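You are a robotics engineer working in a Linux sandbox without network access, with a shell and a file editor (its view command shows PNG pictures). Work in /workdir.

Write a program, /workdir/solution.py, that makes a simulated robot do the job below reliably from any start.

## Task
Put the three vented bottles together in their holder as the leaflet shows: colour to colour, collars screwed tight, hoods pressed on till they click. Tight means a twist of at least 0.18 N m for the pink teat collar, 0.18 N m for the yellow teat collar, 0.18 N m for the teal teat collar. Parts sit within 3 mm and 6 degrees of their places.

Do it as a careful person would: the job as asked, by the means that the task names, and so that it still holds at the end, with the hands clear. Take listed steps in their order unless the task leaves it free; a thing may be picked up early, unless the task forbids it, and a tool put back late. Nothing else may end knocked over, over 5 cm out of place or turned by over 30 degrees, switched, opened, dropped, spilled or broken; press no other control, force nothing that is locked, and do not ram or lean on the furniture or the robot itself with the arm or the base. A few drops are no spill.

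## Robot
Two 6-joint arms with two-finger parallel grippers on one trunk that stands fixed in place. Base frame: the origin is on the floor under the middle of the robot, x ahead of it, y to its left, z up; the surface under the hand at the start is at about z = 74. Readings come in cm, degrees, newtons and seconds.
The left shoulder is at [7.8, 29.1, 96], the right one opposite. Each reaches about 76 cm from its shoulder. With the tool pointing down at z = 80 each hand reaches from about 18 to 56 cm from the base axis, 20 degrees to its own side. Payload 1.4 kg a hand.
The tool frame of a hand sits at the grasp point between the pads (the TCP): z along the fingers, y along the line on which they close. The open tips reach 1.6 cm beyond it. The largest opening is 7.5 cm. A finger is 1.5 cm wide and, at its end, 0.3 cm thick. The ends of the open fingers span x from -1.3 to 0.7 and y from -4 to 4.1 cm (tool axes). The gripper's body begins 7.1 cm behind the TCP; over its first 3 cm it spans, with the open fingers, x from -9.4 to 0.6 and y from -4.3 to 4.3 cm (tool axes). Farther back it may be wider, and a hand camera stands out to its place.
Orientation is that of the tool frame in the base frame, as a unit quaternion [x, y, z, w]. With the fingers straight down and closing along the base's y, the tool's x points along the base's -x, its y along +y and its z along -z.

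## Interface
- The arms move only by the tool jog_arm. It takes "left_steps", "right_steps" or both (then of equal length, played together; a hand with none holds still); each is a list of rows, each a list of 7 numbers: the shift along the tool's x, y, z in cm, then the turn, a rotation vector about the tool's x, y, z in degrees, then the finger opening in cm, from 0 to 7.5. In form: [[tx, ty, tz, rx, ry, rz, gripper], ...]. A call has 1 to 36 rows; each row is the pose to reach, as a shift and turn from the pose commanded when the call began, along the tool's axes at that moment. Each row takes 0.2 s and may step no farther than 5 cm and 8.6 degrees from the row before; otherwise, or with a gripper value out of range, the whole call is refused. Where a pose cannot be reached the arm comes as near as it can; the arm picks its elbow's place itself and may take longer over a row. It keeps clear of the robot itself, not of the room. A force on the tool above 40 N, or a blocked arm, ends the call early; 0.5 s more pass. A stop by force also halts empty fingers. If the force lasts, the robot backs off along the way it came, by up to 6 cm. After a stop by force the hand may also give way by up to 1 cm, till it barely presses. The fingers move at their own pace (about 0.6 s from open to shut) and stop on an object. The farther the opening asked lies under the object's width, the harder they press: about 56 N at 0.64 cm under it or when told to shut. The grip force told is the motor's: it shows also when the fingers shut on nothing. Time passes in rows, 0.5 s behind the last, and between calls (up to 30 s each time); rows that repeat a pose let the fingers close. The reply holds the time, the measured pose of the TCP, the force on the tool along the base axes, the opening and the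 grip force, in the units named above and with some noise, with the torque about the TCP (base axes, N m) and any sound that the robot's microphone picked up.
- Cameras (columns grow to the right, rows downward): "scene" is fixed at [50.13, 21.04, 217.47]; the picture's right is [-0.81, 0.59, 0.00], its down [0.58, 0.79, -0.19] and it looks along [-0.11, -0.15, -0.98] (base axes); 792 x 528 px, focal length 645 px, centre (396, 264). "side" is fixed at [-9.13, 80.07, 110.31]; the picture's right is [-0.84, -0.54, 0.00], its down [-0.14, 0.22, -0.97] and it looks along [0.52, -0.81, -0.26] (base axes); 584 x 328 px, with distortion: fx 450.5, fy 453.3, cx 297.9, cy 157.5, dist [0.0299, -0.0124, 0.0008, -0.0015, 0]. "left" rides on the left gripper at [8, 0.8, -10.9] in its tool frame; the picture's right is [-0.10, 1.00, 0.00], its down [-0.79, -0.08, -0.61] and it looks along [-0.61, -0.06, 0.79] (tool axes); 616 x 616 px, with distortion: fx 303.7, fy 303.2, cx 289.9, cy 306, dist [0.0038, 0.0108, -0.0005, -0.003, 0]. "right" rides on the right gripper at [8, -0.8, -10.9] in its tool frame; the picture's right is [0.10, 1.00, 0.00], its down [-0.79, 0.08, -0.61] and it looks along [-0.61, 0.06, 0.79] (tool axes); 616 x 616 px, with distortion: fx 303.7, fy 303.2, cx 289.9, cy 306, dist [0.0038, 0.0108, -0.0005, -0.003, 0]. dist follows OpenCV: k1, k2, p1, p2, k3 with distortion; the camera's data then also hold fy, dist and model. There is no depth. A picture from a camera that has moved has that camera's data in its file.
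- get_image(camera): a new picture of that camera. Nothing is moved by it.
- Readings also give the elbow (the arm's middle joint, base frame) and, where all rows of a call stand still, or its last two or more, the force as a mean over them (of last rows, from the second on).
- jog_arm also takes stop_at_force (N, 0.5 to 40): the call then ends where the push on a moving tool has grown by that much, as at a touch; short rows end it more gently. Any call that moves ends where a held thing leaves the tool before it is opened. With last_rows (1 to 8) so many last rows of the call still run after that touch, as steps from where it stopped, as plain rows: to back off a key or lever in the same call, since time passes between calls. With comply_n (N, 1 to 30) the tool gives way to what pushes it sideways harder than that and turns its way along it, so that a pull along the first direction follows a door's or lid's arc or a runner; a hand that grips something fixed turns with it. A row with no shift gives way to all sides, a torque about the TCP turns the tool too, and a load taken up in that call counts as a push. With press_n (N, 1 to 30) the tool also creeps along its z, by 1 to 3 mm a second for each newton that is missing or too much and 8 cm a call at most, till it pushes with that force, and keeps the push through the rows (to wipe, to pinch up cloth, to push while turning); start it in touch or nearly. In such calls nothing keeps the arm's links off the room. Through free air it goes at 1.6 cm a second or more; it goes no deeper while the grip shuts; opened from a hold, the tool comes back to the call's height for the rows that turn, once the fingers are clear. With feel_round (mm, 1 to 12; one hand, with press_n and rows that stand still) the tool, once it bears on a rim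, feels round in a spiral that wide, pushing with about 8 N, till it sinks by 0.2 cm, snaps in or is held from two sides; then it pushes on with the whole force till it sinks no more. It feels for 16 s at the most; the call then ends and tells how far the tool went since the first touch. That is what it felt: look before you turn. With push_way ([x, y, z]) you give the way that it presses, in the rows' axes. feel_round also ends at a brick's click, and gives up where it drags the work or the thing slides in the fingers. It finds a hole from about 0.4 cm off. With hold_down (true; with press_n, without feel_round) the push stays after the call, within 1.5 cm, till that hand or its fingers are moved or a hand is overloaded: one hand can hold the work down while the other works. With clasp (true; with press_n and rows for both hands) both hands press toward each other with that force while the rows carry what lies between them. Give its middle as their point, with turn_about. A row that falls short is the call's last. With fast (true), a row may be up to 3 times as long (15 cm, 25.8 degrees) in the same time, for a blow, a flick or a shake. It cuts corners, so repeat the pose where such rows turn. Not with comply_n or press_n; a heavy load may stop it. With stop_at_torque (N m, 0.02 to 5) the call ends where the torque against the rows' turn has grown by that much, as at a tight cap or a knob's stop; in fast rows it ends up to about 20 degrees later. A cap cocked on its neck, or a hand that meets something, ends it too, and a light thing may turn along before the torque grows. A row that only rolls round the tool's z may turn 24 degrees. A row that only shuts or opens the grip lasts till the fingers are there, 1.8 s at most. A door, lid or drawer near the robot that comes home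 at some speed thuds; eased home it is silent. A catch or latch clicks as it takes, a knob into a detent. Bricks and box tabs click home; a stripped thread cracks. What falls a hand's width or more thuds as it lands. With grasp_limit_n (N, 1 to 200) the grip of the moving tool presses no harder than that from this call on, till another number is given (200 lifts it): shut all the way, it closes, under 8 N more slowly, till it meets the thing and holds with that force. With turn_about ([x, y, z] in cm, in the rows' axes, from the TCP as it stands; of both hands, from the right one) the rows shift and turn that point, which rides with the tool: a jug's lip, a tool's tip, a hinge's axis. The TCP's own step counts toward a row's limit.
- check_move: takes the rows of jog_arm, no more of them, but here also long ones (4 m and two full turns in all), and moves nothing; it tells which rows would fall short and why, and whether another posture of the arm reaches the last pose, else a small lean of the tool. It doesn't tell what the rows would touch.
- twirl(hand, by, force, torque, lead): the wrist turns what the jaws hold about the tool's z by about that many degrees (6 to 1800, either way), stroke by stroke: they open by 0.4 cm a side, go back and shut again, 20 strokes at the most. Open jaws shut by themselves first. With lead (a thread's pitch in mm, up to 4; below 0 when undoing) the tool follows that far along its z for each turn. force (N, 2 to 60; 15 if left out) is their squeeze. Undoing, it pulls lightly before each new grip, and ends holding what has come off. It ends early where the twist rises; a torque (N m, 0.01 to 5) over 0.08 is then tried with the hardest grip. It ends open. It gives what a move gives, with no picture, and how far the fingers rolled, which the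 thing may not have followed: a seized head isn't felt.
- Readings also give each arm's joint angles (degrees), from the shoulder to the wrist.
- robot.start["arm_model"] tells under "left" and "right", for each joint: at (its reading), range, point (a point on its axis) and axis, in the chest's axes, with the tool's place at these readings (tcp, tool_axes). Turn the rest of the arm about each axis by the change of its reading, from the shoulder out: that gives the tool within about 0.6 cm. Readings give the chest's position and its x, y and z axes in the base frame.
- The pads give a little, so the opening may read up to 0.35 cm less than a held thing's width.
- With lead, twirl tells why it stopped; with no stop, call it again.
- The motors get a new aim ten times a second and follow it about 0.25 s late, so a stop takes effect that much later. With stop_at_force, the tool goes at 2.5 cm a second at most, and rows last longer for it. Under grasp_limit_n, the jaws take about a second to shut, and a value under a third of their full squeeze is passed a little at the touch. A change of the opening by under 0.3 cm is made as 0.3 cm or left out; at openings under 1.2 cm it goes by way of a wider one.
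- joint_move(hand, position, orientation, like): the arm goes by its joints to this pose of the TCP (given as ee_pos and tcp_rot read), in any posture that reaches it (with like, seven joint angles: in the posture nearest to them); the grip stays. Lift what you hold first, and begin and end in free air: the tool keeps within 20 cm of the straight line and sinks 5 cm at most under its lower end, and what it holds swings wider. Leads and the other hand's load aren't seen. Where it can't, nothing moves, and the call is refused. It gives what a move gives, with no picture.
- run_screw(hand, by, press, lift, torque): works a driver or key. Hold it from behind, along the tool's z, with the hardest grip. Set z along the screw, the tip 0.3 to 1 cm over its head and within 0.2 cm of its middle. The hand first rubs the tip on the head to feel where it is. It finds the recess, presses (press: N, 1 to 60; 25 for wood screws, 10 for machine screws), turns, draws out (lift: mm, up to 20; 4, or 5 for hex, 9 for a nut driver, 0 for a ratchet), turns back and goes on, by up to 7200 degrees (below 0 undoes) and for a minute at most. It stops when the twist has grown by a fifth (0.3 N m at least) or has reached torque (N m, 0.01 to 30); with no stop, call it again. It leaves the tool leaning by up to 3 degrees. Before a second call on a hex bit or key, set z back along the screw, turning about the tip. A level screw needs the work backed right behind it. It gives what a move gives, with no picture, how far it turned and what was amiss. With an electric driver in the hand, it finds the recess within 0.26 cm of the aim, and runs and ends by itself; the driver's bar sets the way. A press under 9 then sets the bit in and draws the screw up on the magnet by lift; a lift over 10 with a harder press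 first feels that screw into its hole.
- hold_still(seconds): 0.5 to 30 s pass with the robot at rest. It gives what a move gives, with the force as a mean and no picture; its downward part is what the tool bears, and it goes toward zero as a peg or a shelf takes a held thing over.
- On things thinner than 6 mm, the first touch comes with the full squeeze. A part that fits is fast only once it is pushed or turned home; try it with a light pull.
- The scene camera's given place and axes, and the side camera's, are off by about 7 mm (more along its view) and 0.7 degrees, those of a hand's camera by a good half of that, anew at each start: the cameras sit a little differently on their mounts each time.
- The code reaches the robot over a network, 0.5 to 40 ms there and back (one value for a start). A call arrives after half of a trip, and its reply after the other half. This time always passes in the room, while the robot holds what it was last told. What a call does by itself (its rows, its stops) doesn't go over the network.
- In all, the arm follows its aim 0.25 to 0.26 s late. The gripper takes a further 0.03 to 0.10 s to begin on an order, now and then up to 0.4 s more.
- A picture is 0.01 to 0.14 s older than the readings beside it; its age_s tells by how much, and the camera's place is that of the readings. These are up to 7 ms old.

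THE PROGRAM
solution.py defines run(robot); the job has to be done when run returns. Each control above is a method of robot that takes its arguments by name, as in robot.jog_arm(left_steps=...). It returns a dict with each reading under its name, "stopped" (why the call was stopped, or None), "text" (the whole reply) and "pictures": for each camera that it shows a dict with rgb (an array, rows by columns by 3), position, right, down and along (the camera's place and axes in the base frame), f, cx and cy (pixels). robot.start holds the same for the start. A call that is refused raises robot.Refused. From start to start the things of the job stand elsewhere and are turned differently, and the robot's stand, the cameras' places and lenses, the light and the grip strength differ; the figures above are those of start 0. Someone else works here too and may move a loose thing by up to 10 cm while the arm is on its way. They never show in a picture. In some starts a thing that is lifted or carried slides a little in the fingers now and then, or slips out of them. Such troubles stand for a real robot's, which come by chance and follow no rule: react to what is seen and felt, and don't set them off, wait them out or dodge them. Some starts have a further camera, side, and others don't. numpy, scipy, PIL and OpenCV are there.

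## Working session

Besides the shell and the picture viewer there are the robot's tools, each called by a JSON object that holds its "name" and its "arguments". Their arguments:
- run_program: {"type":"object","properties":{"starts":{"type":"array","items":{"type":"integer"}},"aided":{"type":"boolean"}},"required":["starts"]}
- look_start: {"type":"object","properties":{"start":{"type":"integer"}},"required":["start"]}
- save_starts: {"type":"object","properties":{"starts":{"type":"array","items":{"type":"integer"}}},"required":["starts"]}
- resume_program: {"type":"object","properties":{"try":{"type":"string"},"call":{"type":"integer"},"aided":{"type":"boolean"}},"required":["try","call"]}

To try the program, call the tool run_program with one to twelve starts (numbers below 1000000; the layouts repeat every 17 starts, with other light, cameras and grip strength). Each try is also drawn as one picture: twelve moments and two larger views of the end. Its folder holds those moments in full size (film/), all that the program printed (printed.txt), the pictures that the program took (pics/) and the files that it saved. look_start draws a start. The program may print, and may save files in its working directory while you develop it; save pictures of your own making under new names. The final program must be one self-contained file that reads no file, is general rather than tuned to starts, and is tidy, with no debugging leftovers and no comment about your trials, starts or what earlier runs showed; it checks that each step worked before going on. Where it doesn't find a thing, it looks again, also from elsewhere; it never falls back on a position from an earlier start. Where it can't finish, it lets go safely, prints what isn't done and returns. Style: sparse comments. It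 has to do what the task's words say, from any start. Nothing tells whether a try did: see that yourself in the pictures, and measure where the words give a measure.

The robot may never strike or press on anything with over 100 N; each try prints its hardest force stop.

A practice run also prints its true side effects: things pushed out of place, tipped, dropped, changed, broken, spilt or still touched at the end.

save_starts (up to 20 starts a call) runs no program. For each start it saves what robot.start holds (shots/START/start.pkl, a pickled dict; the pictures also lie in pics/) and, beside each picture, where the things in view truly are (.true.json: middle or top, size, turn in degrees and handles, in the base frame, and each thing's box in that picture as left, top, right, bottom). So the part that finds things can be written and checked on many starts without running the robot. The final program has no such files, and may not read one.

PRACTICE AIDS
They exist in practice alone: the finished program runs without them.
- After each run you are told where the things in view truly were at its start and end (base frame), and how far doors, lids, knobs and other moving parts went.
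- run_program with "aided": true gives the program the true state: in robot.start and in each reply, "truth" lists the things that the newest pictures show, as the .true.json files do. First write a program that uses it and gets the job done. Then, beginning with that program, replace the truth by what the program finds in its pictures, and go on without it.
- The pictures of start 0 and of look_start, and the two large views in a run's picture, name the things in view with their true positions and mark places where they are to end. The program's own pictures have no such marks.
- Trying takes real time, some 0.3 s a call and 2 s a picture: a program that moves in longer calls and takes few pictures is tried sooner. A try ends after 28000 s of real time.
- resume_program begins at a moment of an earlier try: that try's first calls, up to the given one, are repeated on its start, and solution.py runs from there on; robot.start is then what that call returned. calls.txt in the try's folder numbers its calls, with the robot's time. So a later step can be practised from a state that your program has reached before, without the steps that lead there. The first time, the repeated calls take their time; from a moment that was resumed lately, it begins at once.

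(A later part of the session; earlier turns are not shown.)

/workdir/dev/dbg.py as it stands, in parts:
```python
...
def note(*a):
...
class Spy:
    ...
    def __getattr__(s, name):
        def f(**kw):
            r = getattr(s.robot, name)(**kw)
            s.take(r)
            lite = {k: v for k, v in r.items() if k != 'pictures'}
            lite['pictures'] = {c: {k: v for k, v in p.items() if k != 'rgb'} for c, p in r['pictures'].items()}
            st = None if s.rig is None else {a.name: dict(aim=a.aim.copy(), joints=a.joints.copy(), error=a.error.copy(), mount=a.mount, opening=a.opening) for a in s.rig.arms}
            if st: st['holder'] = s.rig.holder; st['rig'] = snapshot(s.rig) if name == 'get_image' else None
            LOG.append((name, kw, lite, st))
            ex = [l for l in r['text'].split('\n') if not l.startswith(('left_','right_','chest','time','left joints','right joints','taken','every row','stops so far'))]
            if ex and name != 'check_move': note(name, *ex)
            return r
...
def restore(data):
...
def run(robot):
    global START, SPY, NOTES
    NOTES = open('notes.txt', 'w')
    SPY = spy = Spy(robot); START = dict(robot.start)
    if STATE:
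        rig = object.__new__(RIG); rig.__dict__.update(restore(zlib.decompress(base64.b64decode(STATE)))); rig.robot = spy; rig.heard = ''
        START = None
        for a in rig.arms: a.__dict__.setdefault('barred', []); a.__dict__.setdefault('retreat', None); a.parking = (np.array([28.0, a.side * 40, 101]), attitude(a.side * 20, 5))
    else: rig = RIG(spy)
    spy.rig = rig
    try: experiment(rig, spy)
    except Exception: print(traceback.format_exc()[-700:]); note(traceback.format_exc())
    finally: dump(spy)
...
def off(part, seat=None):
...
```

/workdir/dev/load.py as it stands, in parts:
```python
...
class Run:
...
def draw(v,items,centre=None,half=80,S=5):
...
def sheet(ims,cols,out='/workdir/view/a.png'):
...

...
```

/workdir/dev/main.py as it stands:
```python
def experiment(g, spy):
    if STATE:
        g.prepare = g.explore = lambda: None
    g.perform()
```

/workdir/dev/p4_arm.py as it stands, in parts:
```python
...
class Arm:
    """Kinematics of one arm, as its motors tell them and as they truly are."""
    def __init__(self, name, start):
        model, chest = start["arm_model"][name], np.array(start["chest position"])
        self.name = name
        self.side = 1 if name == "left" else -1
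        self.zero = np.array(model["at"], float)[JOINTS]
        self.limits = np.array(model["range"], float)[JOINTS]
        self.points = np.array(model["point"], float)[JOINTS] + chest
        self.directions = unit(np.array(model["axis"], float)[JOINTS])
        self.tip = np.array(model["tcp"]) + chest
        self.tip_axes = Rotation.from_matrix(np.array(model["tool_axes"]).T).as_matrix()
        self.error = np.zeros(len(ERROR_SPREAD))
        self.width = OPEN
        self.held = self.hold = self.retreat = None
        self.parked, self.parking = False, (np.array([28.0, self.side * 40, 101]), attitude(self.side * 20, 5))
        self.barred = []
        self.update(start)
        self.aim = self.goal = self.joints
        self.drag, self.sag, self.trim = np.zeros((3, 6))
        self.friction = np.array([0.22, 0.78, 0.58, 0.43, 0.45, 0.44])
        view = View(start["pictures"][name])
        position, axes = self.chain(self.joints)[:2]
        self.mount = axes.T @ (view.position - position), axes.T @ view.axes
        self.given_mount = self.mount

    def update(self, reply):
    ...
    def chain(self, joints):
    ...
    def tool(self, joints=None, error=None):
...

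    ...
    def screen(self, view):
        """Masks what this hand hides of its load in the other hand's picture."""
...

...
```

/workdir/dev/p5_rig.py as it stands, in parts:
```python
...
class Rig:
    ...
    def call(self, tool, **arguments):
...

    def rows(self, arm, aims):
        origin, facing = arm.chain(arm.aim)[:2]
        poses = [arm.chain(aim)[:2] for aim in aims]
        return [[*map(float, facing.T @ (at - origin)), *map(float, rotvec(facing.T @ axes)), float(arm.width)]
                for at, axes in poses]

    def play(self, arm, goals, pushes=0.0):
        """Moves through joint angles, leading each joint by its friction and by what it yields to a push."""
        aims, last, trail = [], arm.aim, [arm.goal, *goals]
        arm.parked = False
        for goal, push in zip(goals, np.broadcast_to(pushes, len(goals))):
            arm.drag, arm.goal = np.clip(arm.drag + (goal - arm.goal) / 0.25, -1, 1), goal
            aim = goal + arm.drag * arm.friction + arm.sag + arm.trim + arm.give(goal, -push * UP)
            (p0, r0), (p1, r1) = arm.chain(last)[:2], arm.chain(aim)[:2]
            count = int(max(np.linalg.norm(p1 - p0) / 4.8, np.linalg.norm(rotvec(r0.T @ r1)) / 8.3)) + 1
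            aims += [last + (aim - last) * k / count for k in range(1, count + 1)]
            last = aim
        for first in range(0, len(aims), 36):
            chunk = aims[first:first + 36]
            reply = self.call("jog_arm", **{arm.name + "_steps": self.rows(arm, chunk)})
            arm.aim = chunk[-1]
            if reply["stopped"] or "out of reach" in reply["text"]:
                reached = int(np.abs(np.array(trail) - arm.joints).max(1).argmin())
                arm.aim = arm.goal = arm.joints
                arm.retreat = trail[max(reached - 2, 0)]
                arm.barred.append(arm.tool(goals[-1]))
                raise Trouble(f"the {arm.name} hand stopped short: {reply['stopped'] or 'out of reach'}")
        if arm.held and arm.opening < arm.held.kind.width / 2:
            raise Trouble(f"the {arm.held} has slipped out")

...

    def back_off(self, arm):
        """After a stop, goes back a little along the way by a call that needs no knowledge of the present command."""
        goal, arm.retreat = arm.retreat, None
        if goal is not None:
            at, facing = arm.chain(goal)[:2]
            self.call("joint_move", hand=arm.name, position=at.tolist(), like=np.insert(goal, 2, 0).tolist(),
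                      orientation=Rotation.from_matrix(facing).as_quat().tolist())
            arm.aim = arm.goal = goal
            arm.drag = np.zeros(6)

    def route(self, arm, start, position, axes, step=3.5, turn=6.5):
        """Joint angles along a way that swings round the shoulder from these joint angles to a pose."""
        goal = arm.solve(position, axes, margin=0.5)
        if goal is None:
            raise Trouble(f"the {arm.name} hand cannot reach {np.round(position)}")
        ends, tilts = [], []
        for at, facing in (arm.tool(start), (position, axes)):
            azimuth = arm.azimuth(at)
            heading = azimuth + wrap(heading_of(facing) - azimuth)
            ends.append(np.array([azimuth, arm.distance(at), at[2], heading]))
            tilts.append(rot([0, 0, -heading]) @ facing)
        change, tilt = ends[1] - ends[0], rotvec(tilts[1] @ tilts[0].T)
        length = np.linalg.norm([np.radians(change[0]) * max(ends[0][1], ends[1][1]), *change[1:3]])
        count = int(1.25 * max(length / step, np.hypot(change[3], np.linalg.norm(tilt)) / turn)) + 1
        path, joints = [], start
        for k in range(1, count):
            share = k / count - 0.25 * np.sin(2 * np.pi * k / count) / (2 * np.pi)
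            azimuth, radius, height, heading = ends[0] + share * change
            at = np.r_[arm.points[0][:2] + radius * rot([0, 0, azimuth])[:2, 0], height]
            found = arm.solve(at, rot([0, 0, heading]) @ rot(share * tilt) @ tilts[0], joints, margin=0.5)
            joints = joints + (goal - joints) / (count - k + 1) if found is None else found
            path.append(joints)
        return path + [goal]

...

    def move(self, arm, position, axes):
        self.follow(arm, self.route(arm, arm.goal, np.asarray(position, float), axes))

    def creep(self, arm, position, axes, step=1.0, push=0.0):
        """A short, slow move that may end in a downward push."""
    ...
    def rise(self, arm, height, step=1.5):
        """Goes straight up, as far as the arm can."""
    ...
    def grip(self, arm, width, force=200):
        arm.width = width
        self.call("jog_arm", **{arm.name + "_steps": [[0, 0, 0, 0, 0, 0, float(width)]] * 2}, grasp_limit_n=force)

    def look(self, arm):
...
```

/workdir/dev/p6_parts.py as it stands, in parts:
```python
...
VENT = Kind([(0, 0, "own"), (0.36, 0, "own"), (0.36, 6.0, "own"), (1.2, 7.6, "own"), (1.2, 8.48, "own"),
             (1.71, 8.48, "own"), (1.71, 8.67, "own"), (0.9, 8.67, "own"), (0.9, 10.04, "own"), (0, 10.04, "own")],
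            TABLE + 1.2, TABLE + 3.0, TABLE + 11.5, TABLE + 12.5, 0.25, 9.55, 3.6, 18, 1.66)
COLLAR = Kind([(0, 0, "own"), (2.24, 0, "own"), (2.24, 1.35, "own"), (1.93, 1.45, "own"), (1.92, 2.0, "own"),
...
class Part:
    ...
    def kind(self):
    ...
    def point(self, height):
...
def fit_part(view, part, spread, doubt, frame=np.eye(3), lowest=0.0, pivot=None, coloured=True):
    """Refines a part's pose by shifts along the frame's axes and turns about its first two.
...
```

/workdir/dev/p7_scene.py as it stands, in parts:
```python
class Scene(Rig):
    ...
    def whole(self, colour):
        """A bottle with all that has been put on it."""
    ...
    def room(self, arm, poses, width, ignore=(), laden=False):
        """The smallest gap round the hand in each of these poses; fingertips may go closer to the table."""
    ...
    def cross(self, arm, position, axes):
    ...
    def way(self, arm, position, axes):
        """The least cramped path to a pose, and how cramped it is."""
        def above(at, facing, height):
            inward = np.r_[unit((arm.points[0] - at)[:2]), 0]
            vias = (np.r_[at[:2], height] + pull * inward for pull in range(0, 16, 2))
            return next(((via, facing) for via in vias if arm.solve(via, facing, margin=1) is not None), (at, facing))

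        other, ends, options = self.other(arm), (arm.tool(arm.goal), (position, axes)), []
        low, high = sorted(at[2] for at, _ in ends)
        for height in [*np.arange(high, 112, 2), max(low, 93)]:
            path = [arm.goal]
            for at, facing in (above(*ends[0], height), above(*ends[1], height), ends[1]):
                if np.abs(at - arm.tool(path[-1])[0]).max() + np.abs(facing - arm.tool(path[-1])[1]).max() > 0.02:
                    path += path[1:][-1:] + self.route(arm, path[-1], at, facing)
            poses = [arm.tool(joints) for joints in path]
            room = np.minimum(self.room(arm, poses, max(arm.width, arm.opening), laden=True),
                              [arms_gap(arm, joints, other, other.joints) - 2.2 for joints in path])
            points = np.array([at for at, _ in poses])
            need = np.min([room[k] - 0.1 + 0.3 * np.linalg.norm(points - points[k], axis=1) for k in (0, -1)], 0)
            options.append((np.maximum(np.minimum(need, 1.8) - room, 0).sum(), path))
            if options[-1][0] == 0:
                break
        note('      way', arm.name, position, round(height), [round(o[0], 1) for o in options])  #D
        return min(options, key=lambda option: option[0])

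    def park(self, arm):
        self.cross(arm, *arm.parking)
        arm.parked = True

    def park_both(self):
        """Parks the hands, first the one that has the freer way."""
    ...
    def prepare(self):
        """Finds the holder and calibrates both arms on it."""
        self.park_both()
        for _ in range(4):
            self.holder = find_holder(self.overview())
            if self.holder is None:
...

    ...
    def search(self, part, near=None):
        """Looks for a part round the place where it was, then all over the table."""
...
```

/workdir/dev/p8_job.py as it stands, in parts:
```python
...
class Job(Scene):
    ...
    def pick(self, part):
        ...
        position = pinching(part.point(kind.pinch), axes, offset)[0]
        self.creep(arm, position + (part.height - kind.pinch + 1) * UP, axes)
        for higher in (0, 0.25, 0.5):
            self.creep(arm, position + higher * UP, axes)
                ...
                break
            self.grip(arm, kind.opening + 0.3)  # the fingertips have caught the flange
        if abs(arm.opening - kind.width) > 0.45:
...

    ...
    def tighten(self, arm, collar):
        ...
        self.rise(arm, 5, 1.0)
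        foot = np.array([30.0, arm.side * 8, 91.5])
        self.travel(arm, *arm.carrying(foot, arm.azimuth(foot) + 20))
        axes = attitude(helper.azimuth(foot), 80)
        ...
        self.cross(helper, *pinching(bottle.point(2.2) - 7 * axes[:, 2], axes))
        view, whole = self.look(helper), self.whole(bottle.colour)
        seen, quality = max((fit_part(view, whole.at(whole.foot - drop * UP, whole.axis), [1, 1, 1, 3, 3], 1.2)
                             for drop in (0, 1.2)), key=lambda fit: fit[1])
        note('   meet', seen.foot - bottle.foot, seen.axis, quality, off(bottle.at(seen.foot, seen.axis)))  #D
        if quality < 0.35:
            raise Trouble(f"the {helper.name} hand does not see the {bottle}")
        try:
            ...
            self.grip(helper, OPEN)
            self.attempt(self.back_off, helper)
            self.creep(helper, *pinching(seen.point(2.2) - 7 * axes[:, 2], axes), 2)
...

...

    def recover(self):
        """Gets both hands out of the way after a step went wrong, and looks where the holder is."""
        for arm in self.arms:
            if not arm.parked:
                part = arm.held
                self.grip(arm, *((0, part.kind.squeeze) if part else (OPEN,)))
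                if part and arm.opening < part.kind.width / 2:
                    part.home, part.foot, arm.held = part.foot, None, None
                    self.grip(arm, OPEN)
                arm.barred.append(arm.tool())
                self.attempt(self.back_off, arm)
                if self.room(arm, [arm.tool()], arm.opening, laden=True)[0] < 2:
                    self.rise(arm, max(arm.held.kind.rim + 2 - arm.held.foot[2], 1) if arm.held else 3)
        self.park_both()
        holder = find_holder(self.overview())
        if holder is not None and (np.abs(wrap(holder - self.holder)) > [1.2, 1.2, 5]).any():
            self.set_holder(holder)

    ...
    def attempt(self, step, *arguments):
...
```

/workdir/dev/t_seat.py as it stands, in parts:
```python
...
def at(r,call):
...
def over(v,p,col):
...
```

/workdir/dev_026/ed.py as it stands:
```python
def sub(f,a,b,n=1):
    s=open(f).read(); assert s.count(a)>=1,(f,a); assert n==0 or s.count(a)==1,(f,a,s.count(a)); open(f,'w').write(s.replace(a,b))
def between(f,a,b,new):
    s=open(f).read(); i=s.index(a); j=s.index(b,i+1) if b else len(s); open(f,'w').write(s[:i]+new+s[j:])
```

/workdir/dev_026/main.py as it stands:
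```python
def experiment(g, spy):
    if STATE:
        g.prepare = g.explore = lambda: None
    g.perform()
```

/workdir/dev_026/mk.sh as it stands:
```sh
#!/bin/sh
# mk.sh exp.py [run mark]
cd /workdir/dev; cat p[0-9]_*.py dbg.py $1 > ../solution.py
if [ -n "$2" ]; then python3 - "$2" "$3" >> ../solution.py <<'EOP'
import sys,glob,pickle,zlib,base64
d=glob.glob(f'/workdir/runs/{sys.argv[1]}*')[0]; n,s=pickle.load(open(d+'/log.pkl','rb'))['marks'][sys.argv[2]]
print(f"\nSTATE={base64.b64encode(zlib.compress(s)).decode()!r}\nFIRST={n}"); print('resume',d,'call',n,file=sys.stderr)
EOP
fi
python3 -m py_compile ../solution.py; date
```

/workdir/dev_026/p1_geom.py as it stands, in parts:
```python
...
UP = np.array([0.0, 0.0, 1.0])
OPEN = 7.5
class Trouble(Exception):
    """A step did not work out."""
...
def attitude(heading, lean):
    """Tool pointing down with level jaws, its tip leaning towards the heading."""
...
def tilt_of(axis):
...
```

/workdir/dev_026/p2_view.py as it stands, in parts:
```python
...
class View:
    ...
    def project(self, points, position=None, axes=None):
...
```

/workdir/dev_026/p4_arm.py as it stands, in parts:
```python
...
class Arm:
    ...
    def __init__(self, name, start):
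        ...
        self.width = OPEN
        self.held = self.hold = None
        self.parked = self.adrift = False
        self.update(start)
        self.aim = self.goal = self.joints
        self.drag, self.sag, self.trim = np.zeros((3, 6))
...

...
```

```bash
cd /workdir/dev; cat > t_a.py <<'E'
exec(open('/workdir/dev/t_seat.py').read())
r=Run('032_start72')
A={n:Arm(n,r.start) for n in ('left','right')}
for i in list(range(131,138))+list(range(250,259)):
    name,kw,rep,st=r.log[i]
    a=A['left']; a.update(rep)
    nxt=r.log[i+1][3]['left']
    rows=kw.get('left_steps')
    print(i+1,name,len(rows) if rows else '', 'q',a.joints,'q-aim',a.joints-nxt['aim'],'F',a.force,rep['left_ee_pos'])
    if st.get('rig'):
        g=restore(st['rig']); b=g['left']; print('     fr',b.friction,'sag',b.sag,'trim',b.trim,'drag',b.drag,'q-goal',b.joints-b.goal)
E
python3 t_a.py
```

```text
Traceback (most recent call last):
  File "/workdir/dev/t_a.py", line 6, in <module>
    a=A['left']; a.update(rep)
                 ~~~~~~~~^^^^^
  File "/workdir/dev/p4_arm.py", line 55, in update
    self.read = (np.array(reply[self.name + "_ee_pos"], float),
                          ~~~~~^^^^^^^^^^^^^^^^^^^^^^^
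KeyError: 'left_ee_pos'
```

```bash
cd /workdir/dev; sed -i "s/    a=A\['left'\]; a.update(rep)/    a=A['left']\n    if name!='get_image': a.update(rep)/; s/,rep\['left_ee_pos'\])/,a.read[0])/" t_a.py; python3 t_a.py
```

```text
132 get_image  q [17.14 14.93 90.44 74.32 89.58 17.1 ] q-aim [ 40.44  25.17 -15.1   -2.84  -0.09  21.74] F [ 0.4 -0.5  0.8] [34.21 19.83 96.77]
     fr [0.38 0.58 0.35 0.49 0.52 0.56] sag [-0.09  0.09 -0.24  0.17 -0.03  0.01] trim [0. 0. 0. 0. 0. 0.] drag [-1. -1.  1.  1. -1. -1.] q-goal [ 0.94 -2.49  1.33 -1.6   0.71  1.39]
133 jog_arm 20 q [ 6.97 26.3  92.93 31.13 98.51 11.6 ] q-aim [ 0.42 -1.84  0.22 -1.25  2.   -0.14] F [-0.4  1.   0.4] [51.99 25.99 89.99]
134 get_image  q [ 6.97 26.3  92.93 31.13 98.51 11.6 ] q-aim [ 0.42 -1.84  0.22 -1.25  2.   -0.14] F [-0.4  1.   0.4] [51.99 25.99 89.99]
     fr [0.38 0.7  0.31 0.37 0.52 0.56] sag [-0.09  0.17 -0.27  0.25 -0.03  0.01] trim [0. 0. 0. 0. 0. 0.] drag [ 1.  1.  1. -1.  1.  1.] q-goal [ 0.71 -1.17  0.33 -1.57  2.49  0.43]
135 jog_arm 5 q [ 7.15 29.56 92.02 29.94 98.58 11.6 ] q-aim [ 0.11 -1.61  0.79 -0.63  1.87 -0.59] F [-3.5  1.2 -0.2] [52.53 25.79 88.13]
136 jog_arm 4 q [ 7.14 30.53 93.8  26.49 98.58 11.6 ] q-aim [ 0.1  -1.78  0.14 -1.14  1.86 -0.59] F [ 0.3 -0.4  1.4] [52.81 25.76 86.86]
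137 jog_arm 2 q [ 7.22 30.7  93.88 25.48 98.39 12.  ] q-aim [ 0.18 -1.61  0.22 -2.14  1.67 -0.19] F [-1.3  0.6  0.9] [53.13 25.57 86.82]
138 jog_arm 2 q [ 7.22 30.71 93.87 25.47 98.39 11.9 ] q-aim [ 0.18 -1.6   0.21 -2.15  1.67 -0.29] F [-1.   0.3  1. ] [53.14 25.58 86.82]
251 get_image  q [ 7.22 30.71 93.87 25.47 98.39 11.9 ] q-aim [-34.76  -5.22  32.09 -13.56  -0.92  -0.28] F [-1.   0.3  1. ] [53.14 25.58 86.82]
     fr [0.73 0.28 0.2  0.53 0.52 1.34] sag [-0.5   0.84 -0.44  1.25 -0.19 -0.36] trim [-0.47 -1.58 -0.51  0.55 -2.52  0.61] drag [ 1. -1.  1. -1.  1.  1.] q-goal [-0.07 -0.28  0.69 -0.19  0.25 -0.21]
252 jog_arm 6 q [ 42.13  36.6   64.18  35.78 101.49  10.6 ] q-aim [ 0.08  1.11  0.61 -1.31  2.21 -1.64] F [ 4.  -3.9  1.4] [49.38 -5.82 98.23]
253 jog_arm 6 q [ 42.31  36.34  64.71  35.59 101.6   10.6 ] q-aim [ 0.17  0.91  1.06 -1.54  2.33 -1.67] F [ 4.3 -3.4  0.8] [49.2  -5.85 98.16]
254 get_image  q [ 42.31  36.34  64.71  35.59 101.6   10.6 ] q-aim [ 0.17  0.91  1.06 -1.54  2.33 -1.67] F [ 4.3 -3.4  0.8] [49.2  -5.85 98.16]
     fr [0.73 0.28 0.2  0.53 0.52 1.34] sag [-0.5   0.84 -0.44  1.25 -0.19 -0.36] trim [-0.38 -1.64 -0.43  0.58 -2.54  0.64] drag [ 1. -1.  1. -1.  1.  1.] q-goal [ 0.02 -0.16  0.39 -0.25  0.13 -0.04]
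255 get_image  q [ 42.31  36.34  64.71  35.59 101.6   10.6 ] q-aim [ 0.17  0.91  1.06 -1.54  2.33 -1.67] F [ 4.3 -3.4  0.8] [49.2  -5.85 98.16]
     fr [0.73 0.28 0.2  0.53 0.52 1.34] sag [-0.5   0.84 -0.44  1.25 -0.19 -0.36] trim [-0.38 -1.64 -0.43  0.58 -2.54  0.64] drag [ 1. -1.  1. -1.  1.  1.] q-goal [ 0.02 -0.16  0.39 -0.25  0.13 -0.04]
256 jog_arm 6 q [ 42.36  36.25  68.63  31.31 101.61  10.7 ] q-aim [ 0.22  0.84  0.39 -1.28  2.35 -1.57] F [ 4.3 -2.5  1.1] [49.28 -5.99 96.61]
257 jog_arm 15 q [ 42.28  38.78  79.58  16.99 101.61  10.7 ] q-aim [ 0.13 -0.02 -0.59 -0.76  2.34 -1.57] F [0.1 0.6 1.5] [49.63 -6.21 90.23]
258 jog_arm 14 q [ 42.4   36.4   64.67  35.87 101.5   10.7 ] q-aim [ 0.28  0.78  2.21 -3.06  2.25 -1.54] F [ 0.8  0.4 -2.5] [49.06 -5.89 98.07]
259 get_image  q [ 42.4   36.4   64.67  35.87 101.5   10.7 ] q-aim [ 0.28  0.78  2.21 -3.06  2.25 -1.54] F [ 0.8  0.4 -2.5] [49.06 -5.89 98.07]
     fr [0.73 0.28 0.2  0.53 0.52 1.34] sag [-0.5   0.84 -0.44  1.25 -0.19 -0.36] trim [-0.38 -1.64 -0.43  0.58 -2.54  0.64] drag [ 0.98 -0.51 -1.    1.    0.98  0.98] q-goal [ 0.11 -0.15  1.14 -0.7   0.04  0.06]
```

```bash
cd /workdir/dev; cat > t_a.py <<'E'
exec(open('/workdir/dev/t_seat.py').read())
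r=Run('032_start72')
A={n:Arm(n,r.start) for n in ('left','right')}
for i in list(range(119,131)):
    name,kw,rep,st=r.log[i]
    a=A['left']; b=A['right']
    if name!='get_image': a.update(rep); b.update(rep)
    nxt=r.log[i+1][3]
    rows=kw.get('left_steps')
    print(i+1,name,len(rows) if rows else '', 'q',a.joints,'q-aim',a.joints-nxt['left']['aim'],'F',a.force,a.read[0],a.opening,a.squeeze,'R',b.joints-nxt['right']['aim'],rep['stopped'])
    if st.get('rig'):
        g=restore(st['rig']); b=g['left']; print('     fr',b.friction,'sag',b.sag,'trim',b.trim,'drag',b.drag,'q-goal',b.joints-b.goal, [t['centre'] for t in rep['truth'] if 'vent tube' in t['name'] or 'stand' in t['name']])
ims=[]
for c in (122,123,134,145):
    g,arm,v=at(r,c); p=g.parts['vent',{122:'teal',123:'teal',134:'yellow',145:'pink'}[c]]
    ims.append(draw(v,over(v,p,(0,255,0)),v.project(p.point(9)),100,3))
sheet(ims,2)
E
python3 t_a.py; sed -n 149,156p ../runs/032_start72/notes.txt | cut -c1-200; grep -n -B6 -A3 "right hand out of reach" ../runs/032_start72/notes.txt | cut -c1-220
```

```text
120 get_image  q [17.14 14.93 90.44 74.32 89.58 17.1 ] q-aim [-15.35  -2.51 -14.56  46.63  -3.09  13.68] F [ 0.4 -0.5  0.8] [34.21 19.83 96.77] 7.49 0.0 R [  3.18  22.19 -50.56  71.83  13.2   51.16] None
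     fr [0.26 0.69 0.47 0.49 0.43 0.4 ] sag [-0.01 -0.   -0.16  0.01  0.03  0.06] trim [-0.02 -0.44  0.17  0.03 -0.03 -0.02] drag [ 0.98 -1.   -1.    1.    0.99  0.98] q-goal [ 0.17 -0.54  0.64 -0.26  0.05  0.01] [[55.2, 36.4, 80.2], [53.8, 31.1, 80.2], [52.3, 25.8, 80.2], [53.8, 31.1, 78.8]]
121 jog_arm  q [ 32.45  17.96 106.02  26.93  92.28   3.01] q-aim [-0.03  0.53  1.01 -0.76 -0.39 -0.42] F [ 1.1 -0.1 -2. ] [41.39  8.02 89.28] 7.49 0.0 R [ 0.33 -0.61  0.42 -0.13 -0.41 -0.15] None
122 jog_arm 24 q [  7.92  34.86  84.38  42.55 127.68  64.71] q-aim [ 0.02 -0.83  0.69 -0.82 -0.65 -0.83] F [-0.2 -0.1  1.5] [53.34 30.5  88.51] 3.6 0.0 R [ 0.31 -0.62  0.4  -0.15 -0.4  -0.15] None
123 get_image  q [  7.92  34.86  84.38  42.55 127.68  64.71] q-aim [ 0.02 -0.83  0.69 -0.82 -0.65 -0.83] F [-0.2 -0.1  1.5] [53.34 30.5  88.51] 3.6 0.0 R [ 0.31 -0.62  0.4  -0.15 -0.4  -0.15] None
     fr [0.26 0.7  0.47 0.37 0.43 0.44] sag [-0.01  0.01 -0.16  0.09  0.03  0.09] trim [0. 0. 0. 0. 0. 0.] drag [-0.99  1.    1.   -1.    1.    1.  ] q-goal [-0.25 -0.15  1.   -1.3  -0.18 -0.37] [[55.2, 36.4, 80.2], [53.8, 31.1, 80.2], [52.3, 25.8, 80.2], [53.8, 31.1, 78.8]]
124 jog_arm 5 q [  7.35  36.18  85.21  40.12 127.69  64.  ] q-aim [ 0.27 -0.94  0.2  -0.1  -0.04  0.27] F [-0.2 -1.2  1. ] [53.61 30.96 87.28] 3.6 0.0 R [ 0.31 -0.62  0.38 -0.16 -0.4  -0.15] None
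125 jog_arm 4 q [  7.33  37.49  86.53  37.53 127.69  63.9 ] q-aim [ 0.25 -0.74 -0.21  0.16 -0.04  0.16] F [-0.8 -1.1  2.1] [53.69 30.97 85.82] 3.6 0.1 R [ 0.31 -0.59  0.34 -0.13 -0.4  -0.15] None
126 jog_arm 2 q [  7.04  37.51  86.52  36.01 129.99  63.7 ] q-aim [-0.04 -0.73 -0.22 -1.36  2.25 -0.03] F [ 0.8  0.8 -0.7] [54.24 31.77 86.24] 0.0 7.7 R [ 0.32 -0.6   0.33 -0.14 -0.51 -0.15] stopped in row 2 (left hand): the held thing left the tool; the commanded pose is now the measured one
127 jog_arm 2 q [  7.03  37.53  86.52  36.   129.99  63.7 ] q-aim [-0.05 -0.7  -0.22 -1.37  2.25 -0.03] F [-0.3  0.5  0.4] [54.24 31.78 86.22] 3.6 0.1 R [ 0.36 -0.6   0.33 -0.14 -0.44 -0.14] None
128 jog_arm 5 q [  7.06  35.13  82.94  41.92 129.91  63.7 ] q-aim [-0.01  0.37  0.84 -1.98  2.18 -0.03] F [-0.6  1.3 -1.9] [54.16 31.74 89.39] 3.6 0.0 R [ 0.36 -0.6   0.33 -0.14 -0.44 -0.14] None
129 get_image  q [  7.06  35.13  82.94  41.92 129.91  63.7 ] q-aim [-0.01  0.37  0.84 -1.98  2.18 -0.03] F [-0.6  1.3 -1.9] [54.16 31.74 89.39] 3.6 0.0 R [ 0.36 -0.6   0.33 -0.14 -0.44 -0.14] None
     fr [0.26 0.7  0.47 0.37 0.43 0.44] sag [-0.01  0.01 -0.16  0.09  0.03  0.09] trim [0. 0. 0. 0. 0. 0.] drag [-1.   -1.   -1.    1.    0.12 -1.  ] q-goal [-0.29 -0.32  0.21 -1.52  2.26 -0.38] [[55.1, 36.2, 80.2], [53.6, 30.8, 80.2], [52.3, 25.7, 80.2], [53.7, 30.9, 78.8]]
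130 jog_arm 2 q [  7.08  35.12  82.71  42.   129.91  63.7 ] q-aim [ 0.    0.36  0.61 -1.89  2.17 -0.03] F [ 0.8  0.1 -2.8] [54.24 31.72 89.51] 7.49 0.1 R [ 0.36 -0.6   0.33 -0.14 -0.44 -0.14] None
131 jog_arm 20 q [-22.09 -12.04 106.57  75.09  90.79  -2.9 ] q-aim [ 1.22 -1.8   1.02 -2.06  1.11  1.74] F [4.3 0.4 1.8] [ 25.68  38.47 101.45] 7.49 0.1 R [ 0.34 -0.6   0.33 -0.14 -0.42 -0.14] None
[120] MARK install vent teal
[120]    plan vent for the teal bottle left [ 3.41 63.29 40.    0.  ] 3.25 50.02
[120]       way right [ 28. -40. 101.] 101 [(0.0)]
[121]       way left [55.67 32.27 88.21] 90 [(0.9), (0.0)]
[123]    pick vent for the teal bottle [ 0.35  0.59 -0.32] 0.56 ERR [-1.42 -4.32 -0.3 ] tilt 0
[126] jog_arm stopped in row 2 (left hand): the held thing left the tool; the commanded pose is now the measured one
[126]    grip [0.55 0.84 0.38] 0.0
[128] TROUBLE the vent for the teal bottle was not gripped
630-[466]    stroke 420.0 [ 0.03 -0.45 -0.38] [-0.12  0.05  0.08]
631-[470]    stroke 560.0 [ 0.04 -0.4  -0.44] [-0.13 -0.01  0.03]
632-[474]    stroke 660.0 [ 0.36 -0.3  -0.58] [-0.11 -0.07  0.06]
633-[474] MARK run down pink
634-[475]       way left [ 30.14   8.12 102.16] 102 [(0.0)]
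635-[476]       way right [25.95  1.87 93.67] 94 [(6.1), (10.3), (15.5), (19.2), (23.5), (24.7), (0.8)]
636:[477] jog_arm right hand out of reach, approached as far as the arm can: row 26 (row 26: the arm would meet the robot's body; short by 1.1 cm and 2.0 degrees)
637-[477] TROUBLE the right hand stopped short: out of reach
638-[478]    TRUE pink teat collar [27.6, 6.6, 101.6] yaw -173.0 tilt 2 [98.9, 104.3]
639-[478]  left p [ 30.25   8.15 100.71] qerr [ 1.4   1.38  1.12 -2.2   2.85  0.67] F [ 2.6 -1.   0.4] T [-0.04  0.06 -0.04] w 4.37 56.1
--
748-[563]    stroke 420.0 [-0.25 -0.8   0.21] [-0.16 -0.01 -0.01]
749-[567]    stroke 560.0 [-0.25 -0.79  0.05] [-0.15  0.02  0.03]
750-[571]    stroke 660.0 [ 0.14 -0.79 -0.13] [-0.07  0.05  0.02]
751-[571] MARK run down yellow
752-[572]       way left [ 30.29   7.64 102.6 ] 93 [(1.1), (3.1), (4.4), (7.0), (1.7), (1.7)]
753-[573]       way right [26.32  1.85 93.96] 94 [(6.0), (9.9), (14.1), (19.4), (24.2), (27.2), (0.7)]
754:[574] jog_arm right hand out of reach, approached as far as the arm can: row 26 (row 26: the arm would meet the robot's body; short by 0.4 cm and 1.0 degrees)
755-[574] TROUBLE the right hand stopped short: out of reach
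756-[575]    TRUE yellow teat collar [27.9, 6.3, 101.9] yaw 98.0 tilt 4 [99.1, 104.7]
757-[575]  left p [ 30.82   7.74 101.46] qerr [ 0.96  1.48  0.8  -2.01  2.58  0.42] F [ 1.8 -2.3  0.1] T [-0.06  0.   -0.03] w 4.32 56.4
```

View /workdir/view/a.png

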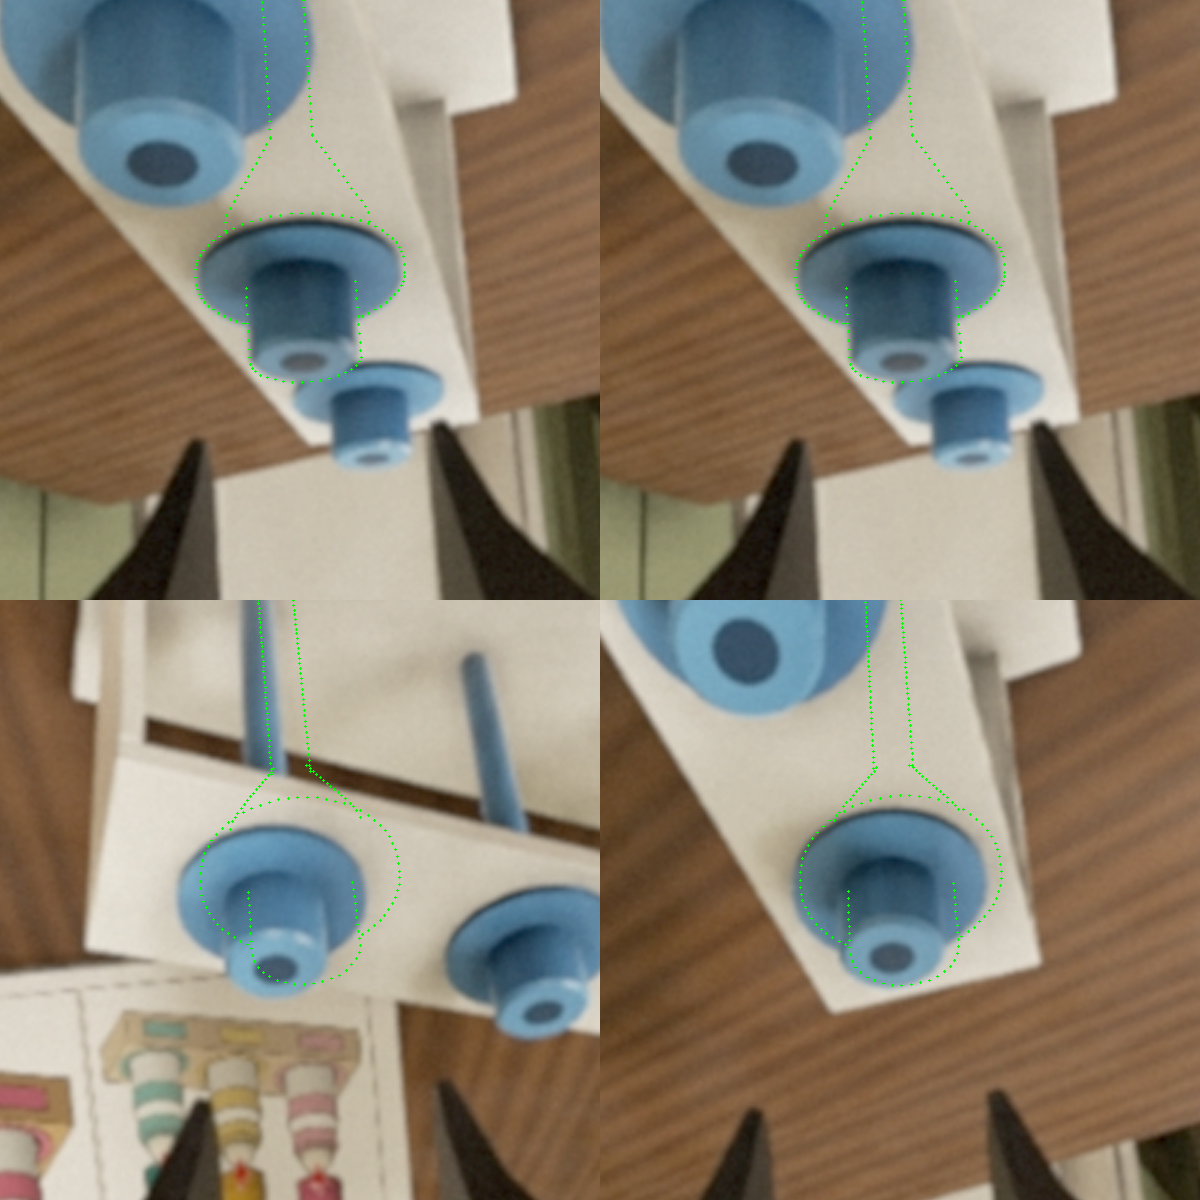

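```bash
cd /workdir/dev; cat > t_a.py <<'E'
exec(open('/workdir/dev/t_seat.py').read())
import re,collections
Q=collections.defaultdict(list); X=[]; D=[]
for d in sorted(glob.glob('/workdir/runs/02[46]_*')+glob.glob('/workdir/runs/032_*')):
    L=pickle.load(open(d+'/log.pkl','rb')); log=L['log']
    if not L['start']: continue
    lines=open(d+'/notes.txt').read().split('\n')
    for k,l in enumerate(lines):
        if 'MARK run down' in l: c=l.split()[-1]
        m=re.match(r'\[(\d+)\] +meet \[.*?\] \[.*?\] (\S+)',l)
        if m:
            i=int(m[1])-1; h=log[i][1]['camera']; Q[c].append(float(m[2])); X.append((log[i-1][2][h+'_ee_pos'][0],h,d[-2:]))
        m=re.match(r'\[(\d+)\] +grip \[',l)
        if m and 'pick vent' in lines[k-1] and 'start72' not in d:
            i=int(m[1])-1; j=i
            while log[j][0]!='get_image': j-=1
            g=restore(log[j][3]['rig']); a=g[log[j][1]['camera']]; a.held=None
            a.update(log[i-1][2]); p0,R0=a.tool(); a.update(log[i][2]); p1,R1=a.tool()
            dev=np.array(l.split('[')[2].split(']')[0].split(),float); pre=dev-(p1-p0); y=R0[:,1]; f=np.cross(y,UP)
            D.append([pre@f,pre@y,pre[2],(p1-p0)@f,(p1-p0)@y,(p1-p0)[2],tilt_of(-R0[:,2]),a.opening])
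for c in Q: print(c,np.percentile(Q[c],[0,5,25,50,100]))
print(sorted(X)[:8],sorted(X)[-3:])
D=np.array(D); print(len(D),'pre f,y,z | move f,y,z | lean | opening'); print(np.percentile(D,[0,5,25,50,75,95,100],axis=0))
r=Run('032_start73'); ims=[]
for c in (311,388):
    g,arm,v=at(r,c); w=g.whole('yellow' if c==311 else 'teal'); ims.append(draw(v,over(v,w,(0,255,0)),v.project(w.point(7)),200,1))
sheet(ims,2)
E
python3 t_a.py
```

```text
pink [0.48 0.49 0.51 0.53 0.6 ]
yellow [0.35 0.36 0.44 0.49 0.68]
teal [0.57 0.6  0.62 0.64 0.7 ]
[(22.84, 'left', '55'), (23.32, 'right', '70'), (23.5, 'left', '75'), (23.63, 'right', '62'), (23.67, 'right', '62'), (23.7, 'right', '72'), (23.75, 'left', '70'), (23.76, 'right', '70')] [(28.18, 'left', '76'), (28.21, 'right', '68'), (28.23, 'right', '68')]
78 pre f,y,z | move f,y,z | lean | opening
[[-0.19 -0.14 -0.16 -0.05 -0.23 -0.38 20.07  1.63]
 [-0.14 -0.08 -0.03 -0.02 -0.2  -0.26 24.79  1.63]
 [-0.07 -0.02  0.01  0.02 -0.09 -0.17 25.01  1.64]
 [-0.02  0.04  0.09  0.05 -0.05 -0.09 25.22  1.65]
 [ 0.03  0.1   0.13  0.09 -0.   -0.02 30.16  1.66]
 [ 0.12  0.29  0.25  0.15  0.04  0.02 35.16  3.21]
 [ 0.17  0.34  0.31  0.19  0.08  0.05 40.11  3.24]]
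```

View /workdir/view/a.png

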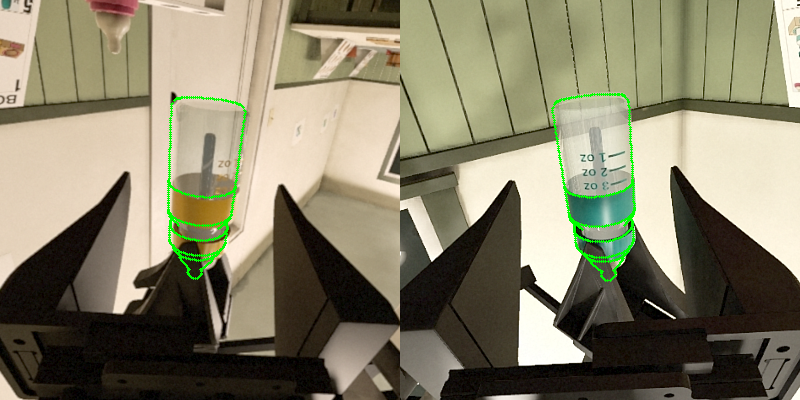

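```bash
cd /workdir/dev; cat > t_e.py <<'E'
exec(open('/workdir/dev/ed.py').read())
f='p5_rig.py'
sub(f,'''    def rows(self, arm, aims):''','''    def jog(self, arm, rows, **options):
        """Plays rows, and tells why they stopped short, if they did; the measured pose is then the commanded one."""
        reply = self.call("jog_arm", **{arm.name + "_steps": rows}, **options)
        reason = reply["stopped"] or ("out of reach" if "out of reach" in reply["text"] else None)
        if reason:
            arm.aim = arm.joints
            self.left.adrift = self.right.adrift = True
        return reason

    def rows(self, arm, aims):''')
between(f,'''            reply = self.call("jog_arm", **{arm.name + "_steps": self.rows(arm, chunk)})''','''        if arm.held and arm.opening''','''            reason = self.jog(arm, self.rows(arm, chunk))
            if reason:
                arm.goal = trail[max(np.abs(np.array(trail) - arm.joints).max(1).argmin() - 2, 0)]
                arm.barred.append(arm.tool(goals[-1]))
                raise Trouble(f"the {arm.name} hand stopped short: {reason}")
            arm.aim = chunk[-1]
''')
between(f,"    def back_off(self","    def route(self",'''    def anchor(self, arm):
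        """After a stop, returns to the last good goal by a call that needs no knowledge of the present command."""
        if arm.adrift:
            arm.adrift, (at, facing) = False, arm.chain(arm.goal)[:2]
            self.call("joint_move", hand=arm.name, position=at.tolist(), like=np.insert(arm.goal, 2, 0).tolist(),
                      orientation=Rotation.from_matrix(facing).as_quat().tolist())
            arm.aim, arm.drag = arm.goal, np.zeros(6)

    def passable(self, arm, path):
        """Whether the robot, which keeps clear of itself, lets the arm follow this path."""
        aims = path + np.sign(np.diff(path, axis=0, prepend=path[:1])) * arm.friction + arm.sag
        rows = self.rows(arm, aims[::-1][::len(aims) // 36 + 1][::-1])
        return "fall short" not in self.robot.check_move(**{arm.name + "_steps": rows})["text"]

''')
sub(f,'''        self.call("jog_arm", **{arm.name + "_steps": [[0, 0, 0, 0, 0, 0, float(width)]] * 2}, grasp_limit_n=force)''','''        self.jog(arm, [[0, 0, 0, 0, 0, 0, float(width)]] * 2, grasp_limit_n=force)''')
sub(f,'''    def move(self, arm, position, axes):
''','''    def move(self, arm, position, axes):
        self.anchor(arm)
''')
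sub('p4_arm.py',"""        self.held = self.hold = self.retreat = None
        self.parked, self.parking = False, (np.array([28.0, self.side * 40, 101]), attitude(self.side * 20, 5))
""","""        self.held = self.hold = None
        self.parked = self.adrift = False
        self.parking = np.array([28.0, self.side * 40, 101]), attitude(self.side * 20, 5)
""")
f='p7_scene.py'
sub(f,'''        other, ends, options = self.other(arm), (arm.tool(arm.goal)''','''        self.anchor(arm)
        other, ends, options = self.other(arm), (arm.tool(arm.goal)''')
between(f,"            if options[-1][0] == 0:","    def park(self",'''            if options[-1][0] == 0 and self.passable(arm, path):
                note('      way', arm.name, position, round(height), [round(o[0], 1) for o in options])  #D
                return options[-1]
        note('      way', arm.name, position, 'cramped', [round(o[0], 1) for o in options])  #D
        options.sort(key=lambda option: option[0])
        return next((option for option in options if option[0] > 0 and self.passable(arm, option[1])), (np.inf, options[0][1]))

''')
f='p8_job.py'
sub(f,"self.attempt(self.back_off, helper)","self.attempt(self.anchor, helper)")
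between(f,"    def recover(self","        self.park_both()\n        holder",'''    def recover(self):
        """Gets both hands out of the way after a step went wrong, and looks where the holder is."""
        for arm in self.arms:
            part = arm.held
            if part:
                self.grip(arm, 0, part.kind.squeeze)
                if arm.opening < part.kind.width / 2:
                    part.home, part.foot, arm.held = part.foot, None, None
            if not arm.parked:
                arm.barred.append(arm.tool())
                self.attempt(self.anchor, arm)
                if not arm.held:
                    self.grip(arm, min(arm.opening + 1.5, OPEN))
                if self.room(arm, [arm.tool()], arm.opening, laden=True)[0] < 2:
                    self.rise(arm, max(arm.held.kind.rim + 2 - arm.held.foot[2], 1) if arm.held else 3)
''')
sub(f,'''        self.creep(arm, position + (part.height - kind.pinch + 1) * UP, axes)
''','''        (self.settle if kind is VENT else self.creep)(arm, position + (part.height - kind.pinch + 1.2) * UP, axes)
''')
sub(f,"self.grip(arm, kind.opening + 0.3)  # the","self.grip(arm, arm.opening + 0.7)  # the")
sub('p6_parts.py',"0.25, 9.55, 3.6, 18, 1.66)","0.25, 9.5, 3.0, 18, 1.66)")
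sub(f,'''        foot = np.array([30.0, arm.side * 8, 91.5])
''','''        foot = [31, arm.side * 8, 91.5] + (arm.tool()[0] - arm.read[0]) * [1, 1, 0]
''')
sub('dbg.py',"a.__dict__.setdefault('retreat', None); ","a.__dict__.setdefault('adrift', False); ")
sub('dbg.py',"            if ex and name != 'check_move': note(name, *ex)","            if ex: note(name, *[e[:60] + e[e.find('(row'):][:110] if name == 'check_move' else e for e in ex])")
E
python3 t_e.py; cat > t_a.py <<'E'
exec(open('/workdir/dev/t_seat.py').read())
import re,collections
Q=collections.defaultdict(list)
for d in sorted(glob.glob('/workdir/runs/032_*')+glob.glob('/workdir/runs/026_*')):
    r=Run(d)
    for l in open(d+'/notes.txt'):
        m=re.match(r'\[(\d+)\] +meet ',l)
        if m:
            g,helper,v=at(r,int(m[1])); arm=g.other(helper); b=arm.held; whole=g.whole(b.colour); row=[]
            for mode in (0,1,2):
                if mode==1: arm.screen(v)
                seen,q=max((fit_part(v, whole.at(whole.foot - drop * UP, whole.axis), [1, 1, 1, 3, 3], 1.2,coloured=mode<2) for drop in (0, 1.2)), key=lambda fit: fit[1])
                e=np.array(off(b.at(seen.foot,seen.axis)).split('[')[1].split(']')[0].split(),float)
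                row+=[q,np.linalg.norm(e)]
            q0=fit_part(v, whole.at(whole.foot+[0,0,-14.], whole.axis), [1, 1, 1, 3, 3], 1.2,coloured=False)[1]
            Q[b.colour].append(row+[q0])
for c in Q: print(c); print(np.percentile(Q[c],[0,10,50,90,100],axis=0))
E
python3 t_a.py
```

```text
pink
[[0.48 0.28 0.56 0.33 0.56 0.33 0.  ]
 [0.5  0.41 0.57 0.56 0.57 0.56 0.  ]
 [0.52 0.8  0.6  0.78 0.6  0.78 0.  ]
 [0.57 0.99 0.67 1.24 0.67 1.24 0.  ]
 [0.57 1.3  0.67 1.31 0.67 1.31 0.  ]]
yellow
[[0.35 0.17 0.5  0.18 0.51 0.18 0.  ]
 [0.37 0.24 0.53 0.28 0.53 0.28 0.  ]
 [0.45 0.72 0.57 0.7  0.57 0.7  0.  ]
 [0.57 1.04 0.65 1.33 0.65 1.33 0.1 ]
 [0.65 1.52 0.72 1.61 0.72 1.61 0.12]]
teal
[[0.6  0.1  0.7  0.09 0.7  0.09 0.  ]
 [0.62 0.11 0.7  0.11 0.7  0.11 0.  ]
 [0.64 0.24 0.72 0.22 0.72 0.22 0.  ]
 [0.67 0.34 0.75 0.33 0.75 0.33 0.09]
 [0.69 0.37 0.76 0.37 0.76 0.37 0.1 ]]
```

```bash
cd /workdir/dev; cat > t_e.py <<'E'
exec(open('/workdir/dev/ed.py').read())
f='p8_job.py'
sub(f,'''                self.attempt(self.anchor, arm)
                if not arm.held:
                    self.grip(arm, min(arm.opening + 1.5, OPEN))
''','''                if not arm.held:
                    self.grip(arm, min(arm.opening + 2.2, OPEN))
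                self.attempt(self.anchor, arm)
''')
sub(f,'''        view, whole = self.look(helper), self.whole(bottle.colour)
''','''        view, whole = self.look(helper), self.whole(bottle.colour)
        arm.screen(view)
''')
sub(f,'''        if quality < 0.35:
            raise Trouble(f"the {helper.name} hand does not see the {bottle}")''','''        if quality < 0.3:
            raise Trouble(f"the {helper.name} hand does not see the {bottle}")''')
E
python3 t_e.py; ./mk.sh main.py; cat > t_sum.py <<'E'
import sys,glob,re,numpy as np
for d in sorted(glob.glob(f'/workdir/runs/{sys.argv[1]}_*')):
    L=open(d+'/notes.txt').read().split('\n'); s=d.split('start')[-1]
    for k,l in enumerate(L):
        m=re.match(r'\[(\d+)\] +held (.*?) \[(.*?)\]',l)
        if 'TROUBLE' in l or 'check_move' in l or 'jog_arm' in l and 'heard' not in l or 'moved' in l or 'Traceback' in l or m and abs(float(m[3].split()[2]))>0.4: print(s,l[:190])
        m=re.search(r'cramped \[(.*)\]',l)
        if m and min(map(float,re.findall(r'[\d.]+',m[1])))>1.5: print(s,l[:170])
        m=re.match(r'\[(\d+)\] +grip \[(.*?)\] (\S+)',l)
        if m and (2.2<float(m[3])<3.6 or float(m[3])<1.2): print(s,l)
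        m=re.match(r'\[(\d+)\] +(pick|check|meet|stack) .*\] (\S+ )?(0\.\d+) ERR',l)
        if m and float(m[4])<0.52: print(s,l[:150])
E
```

```text
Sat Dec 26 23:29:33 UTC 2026
```

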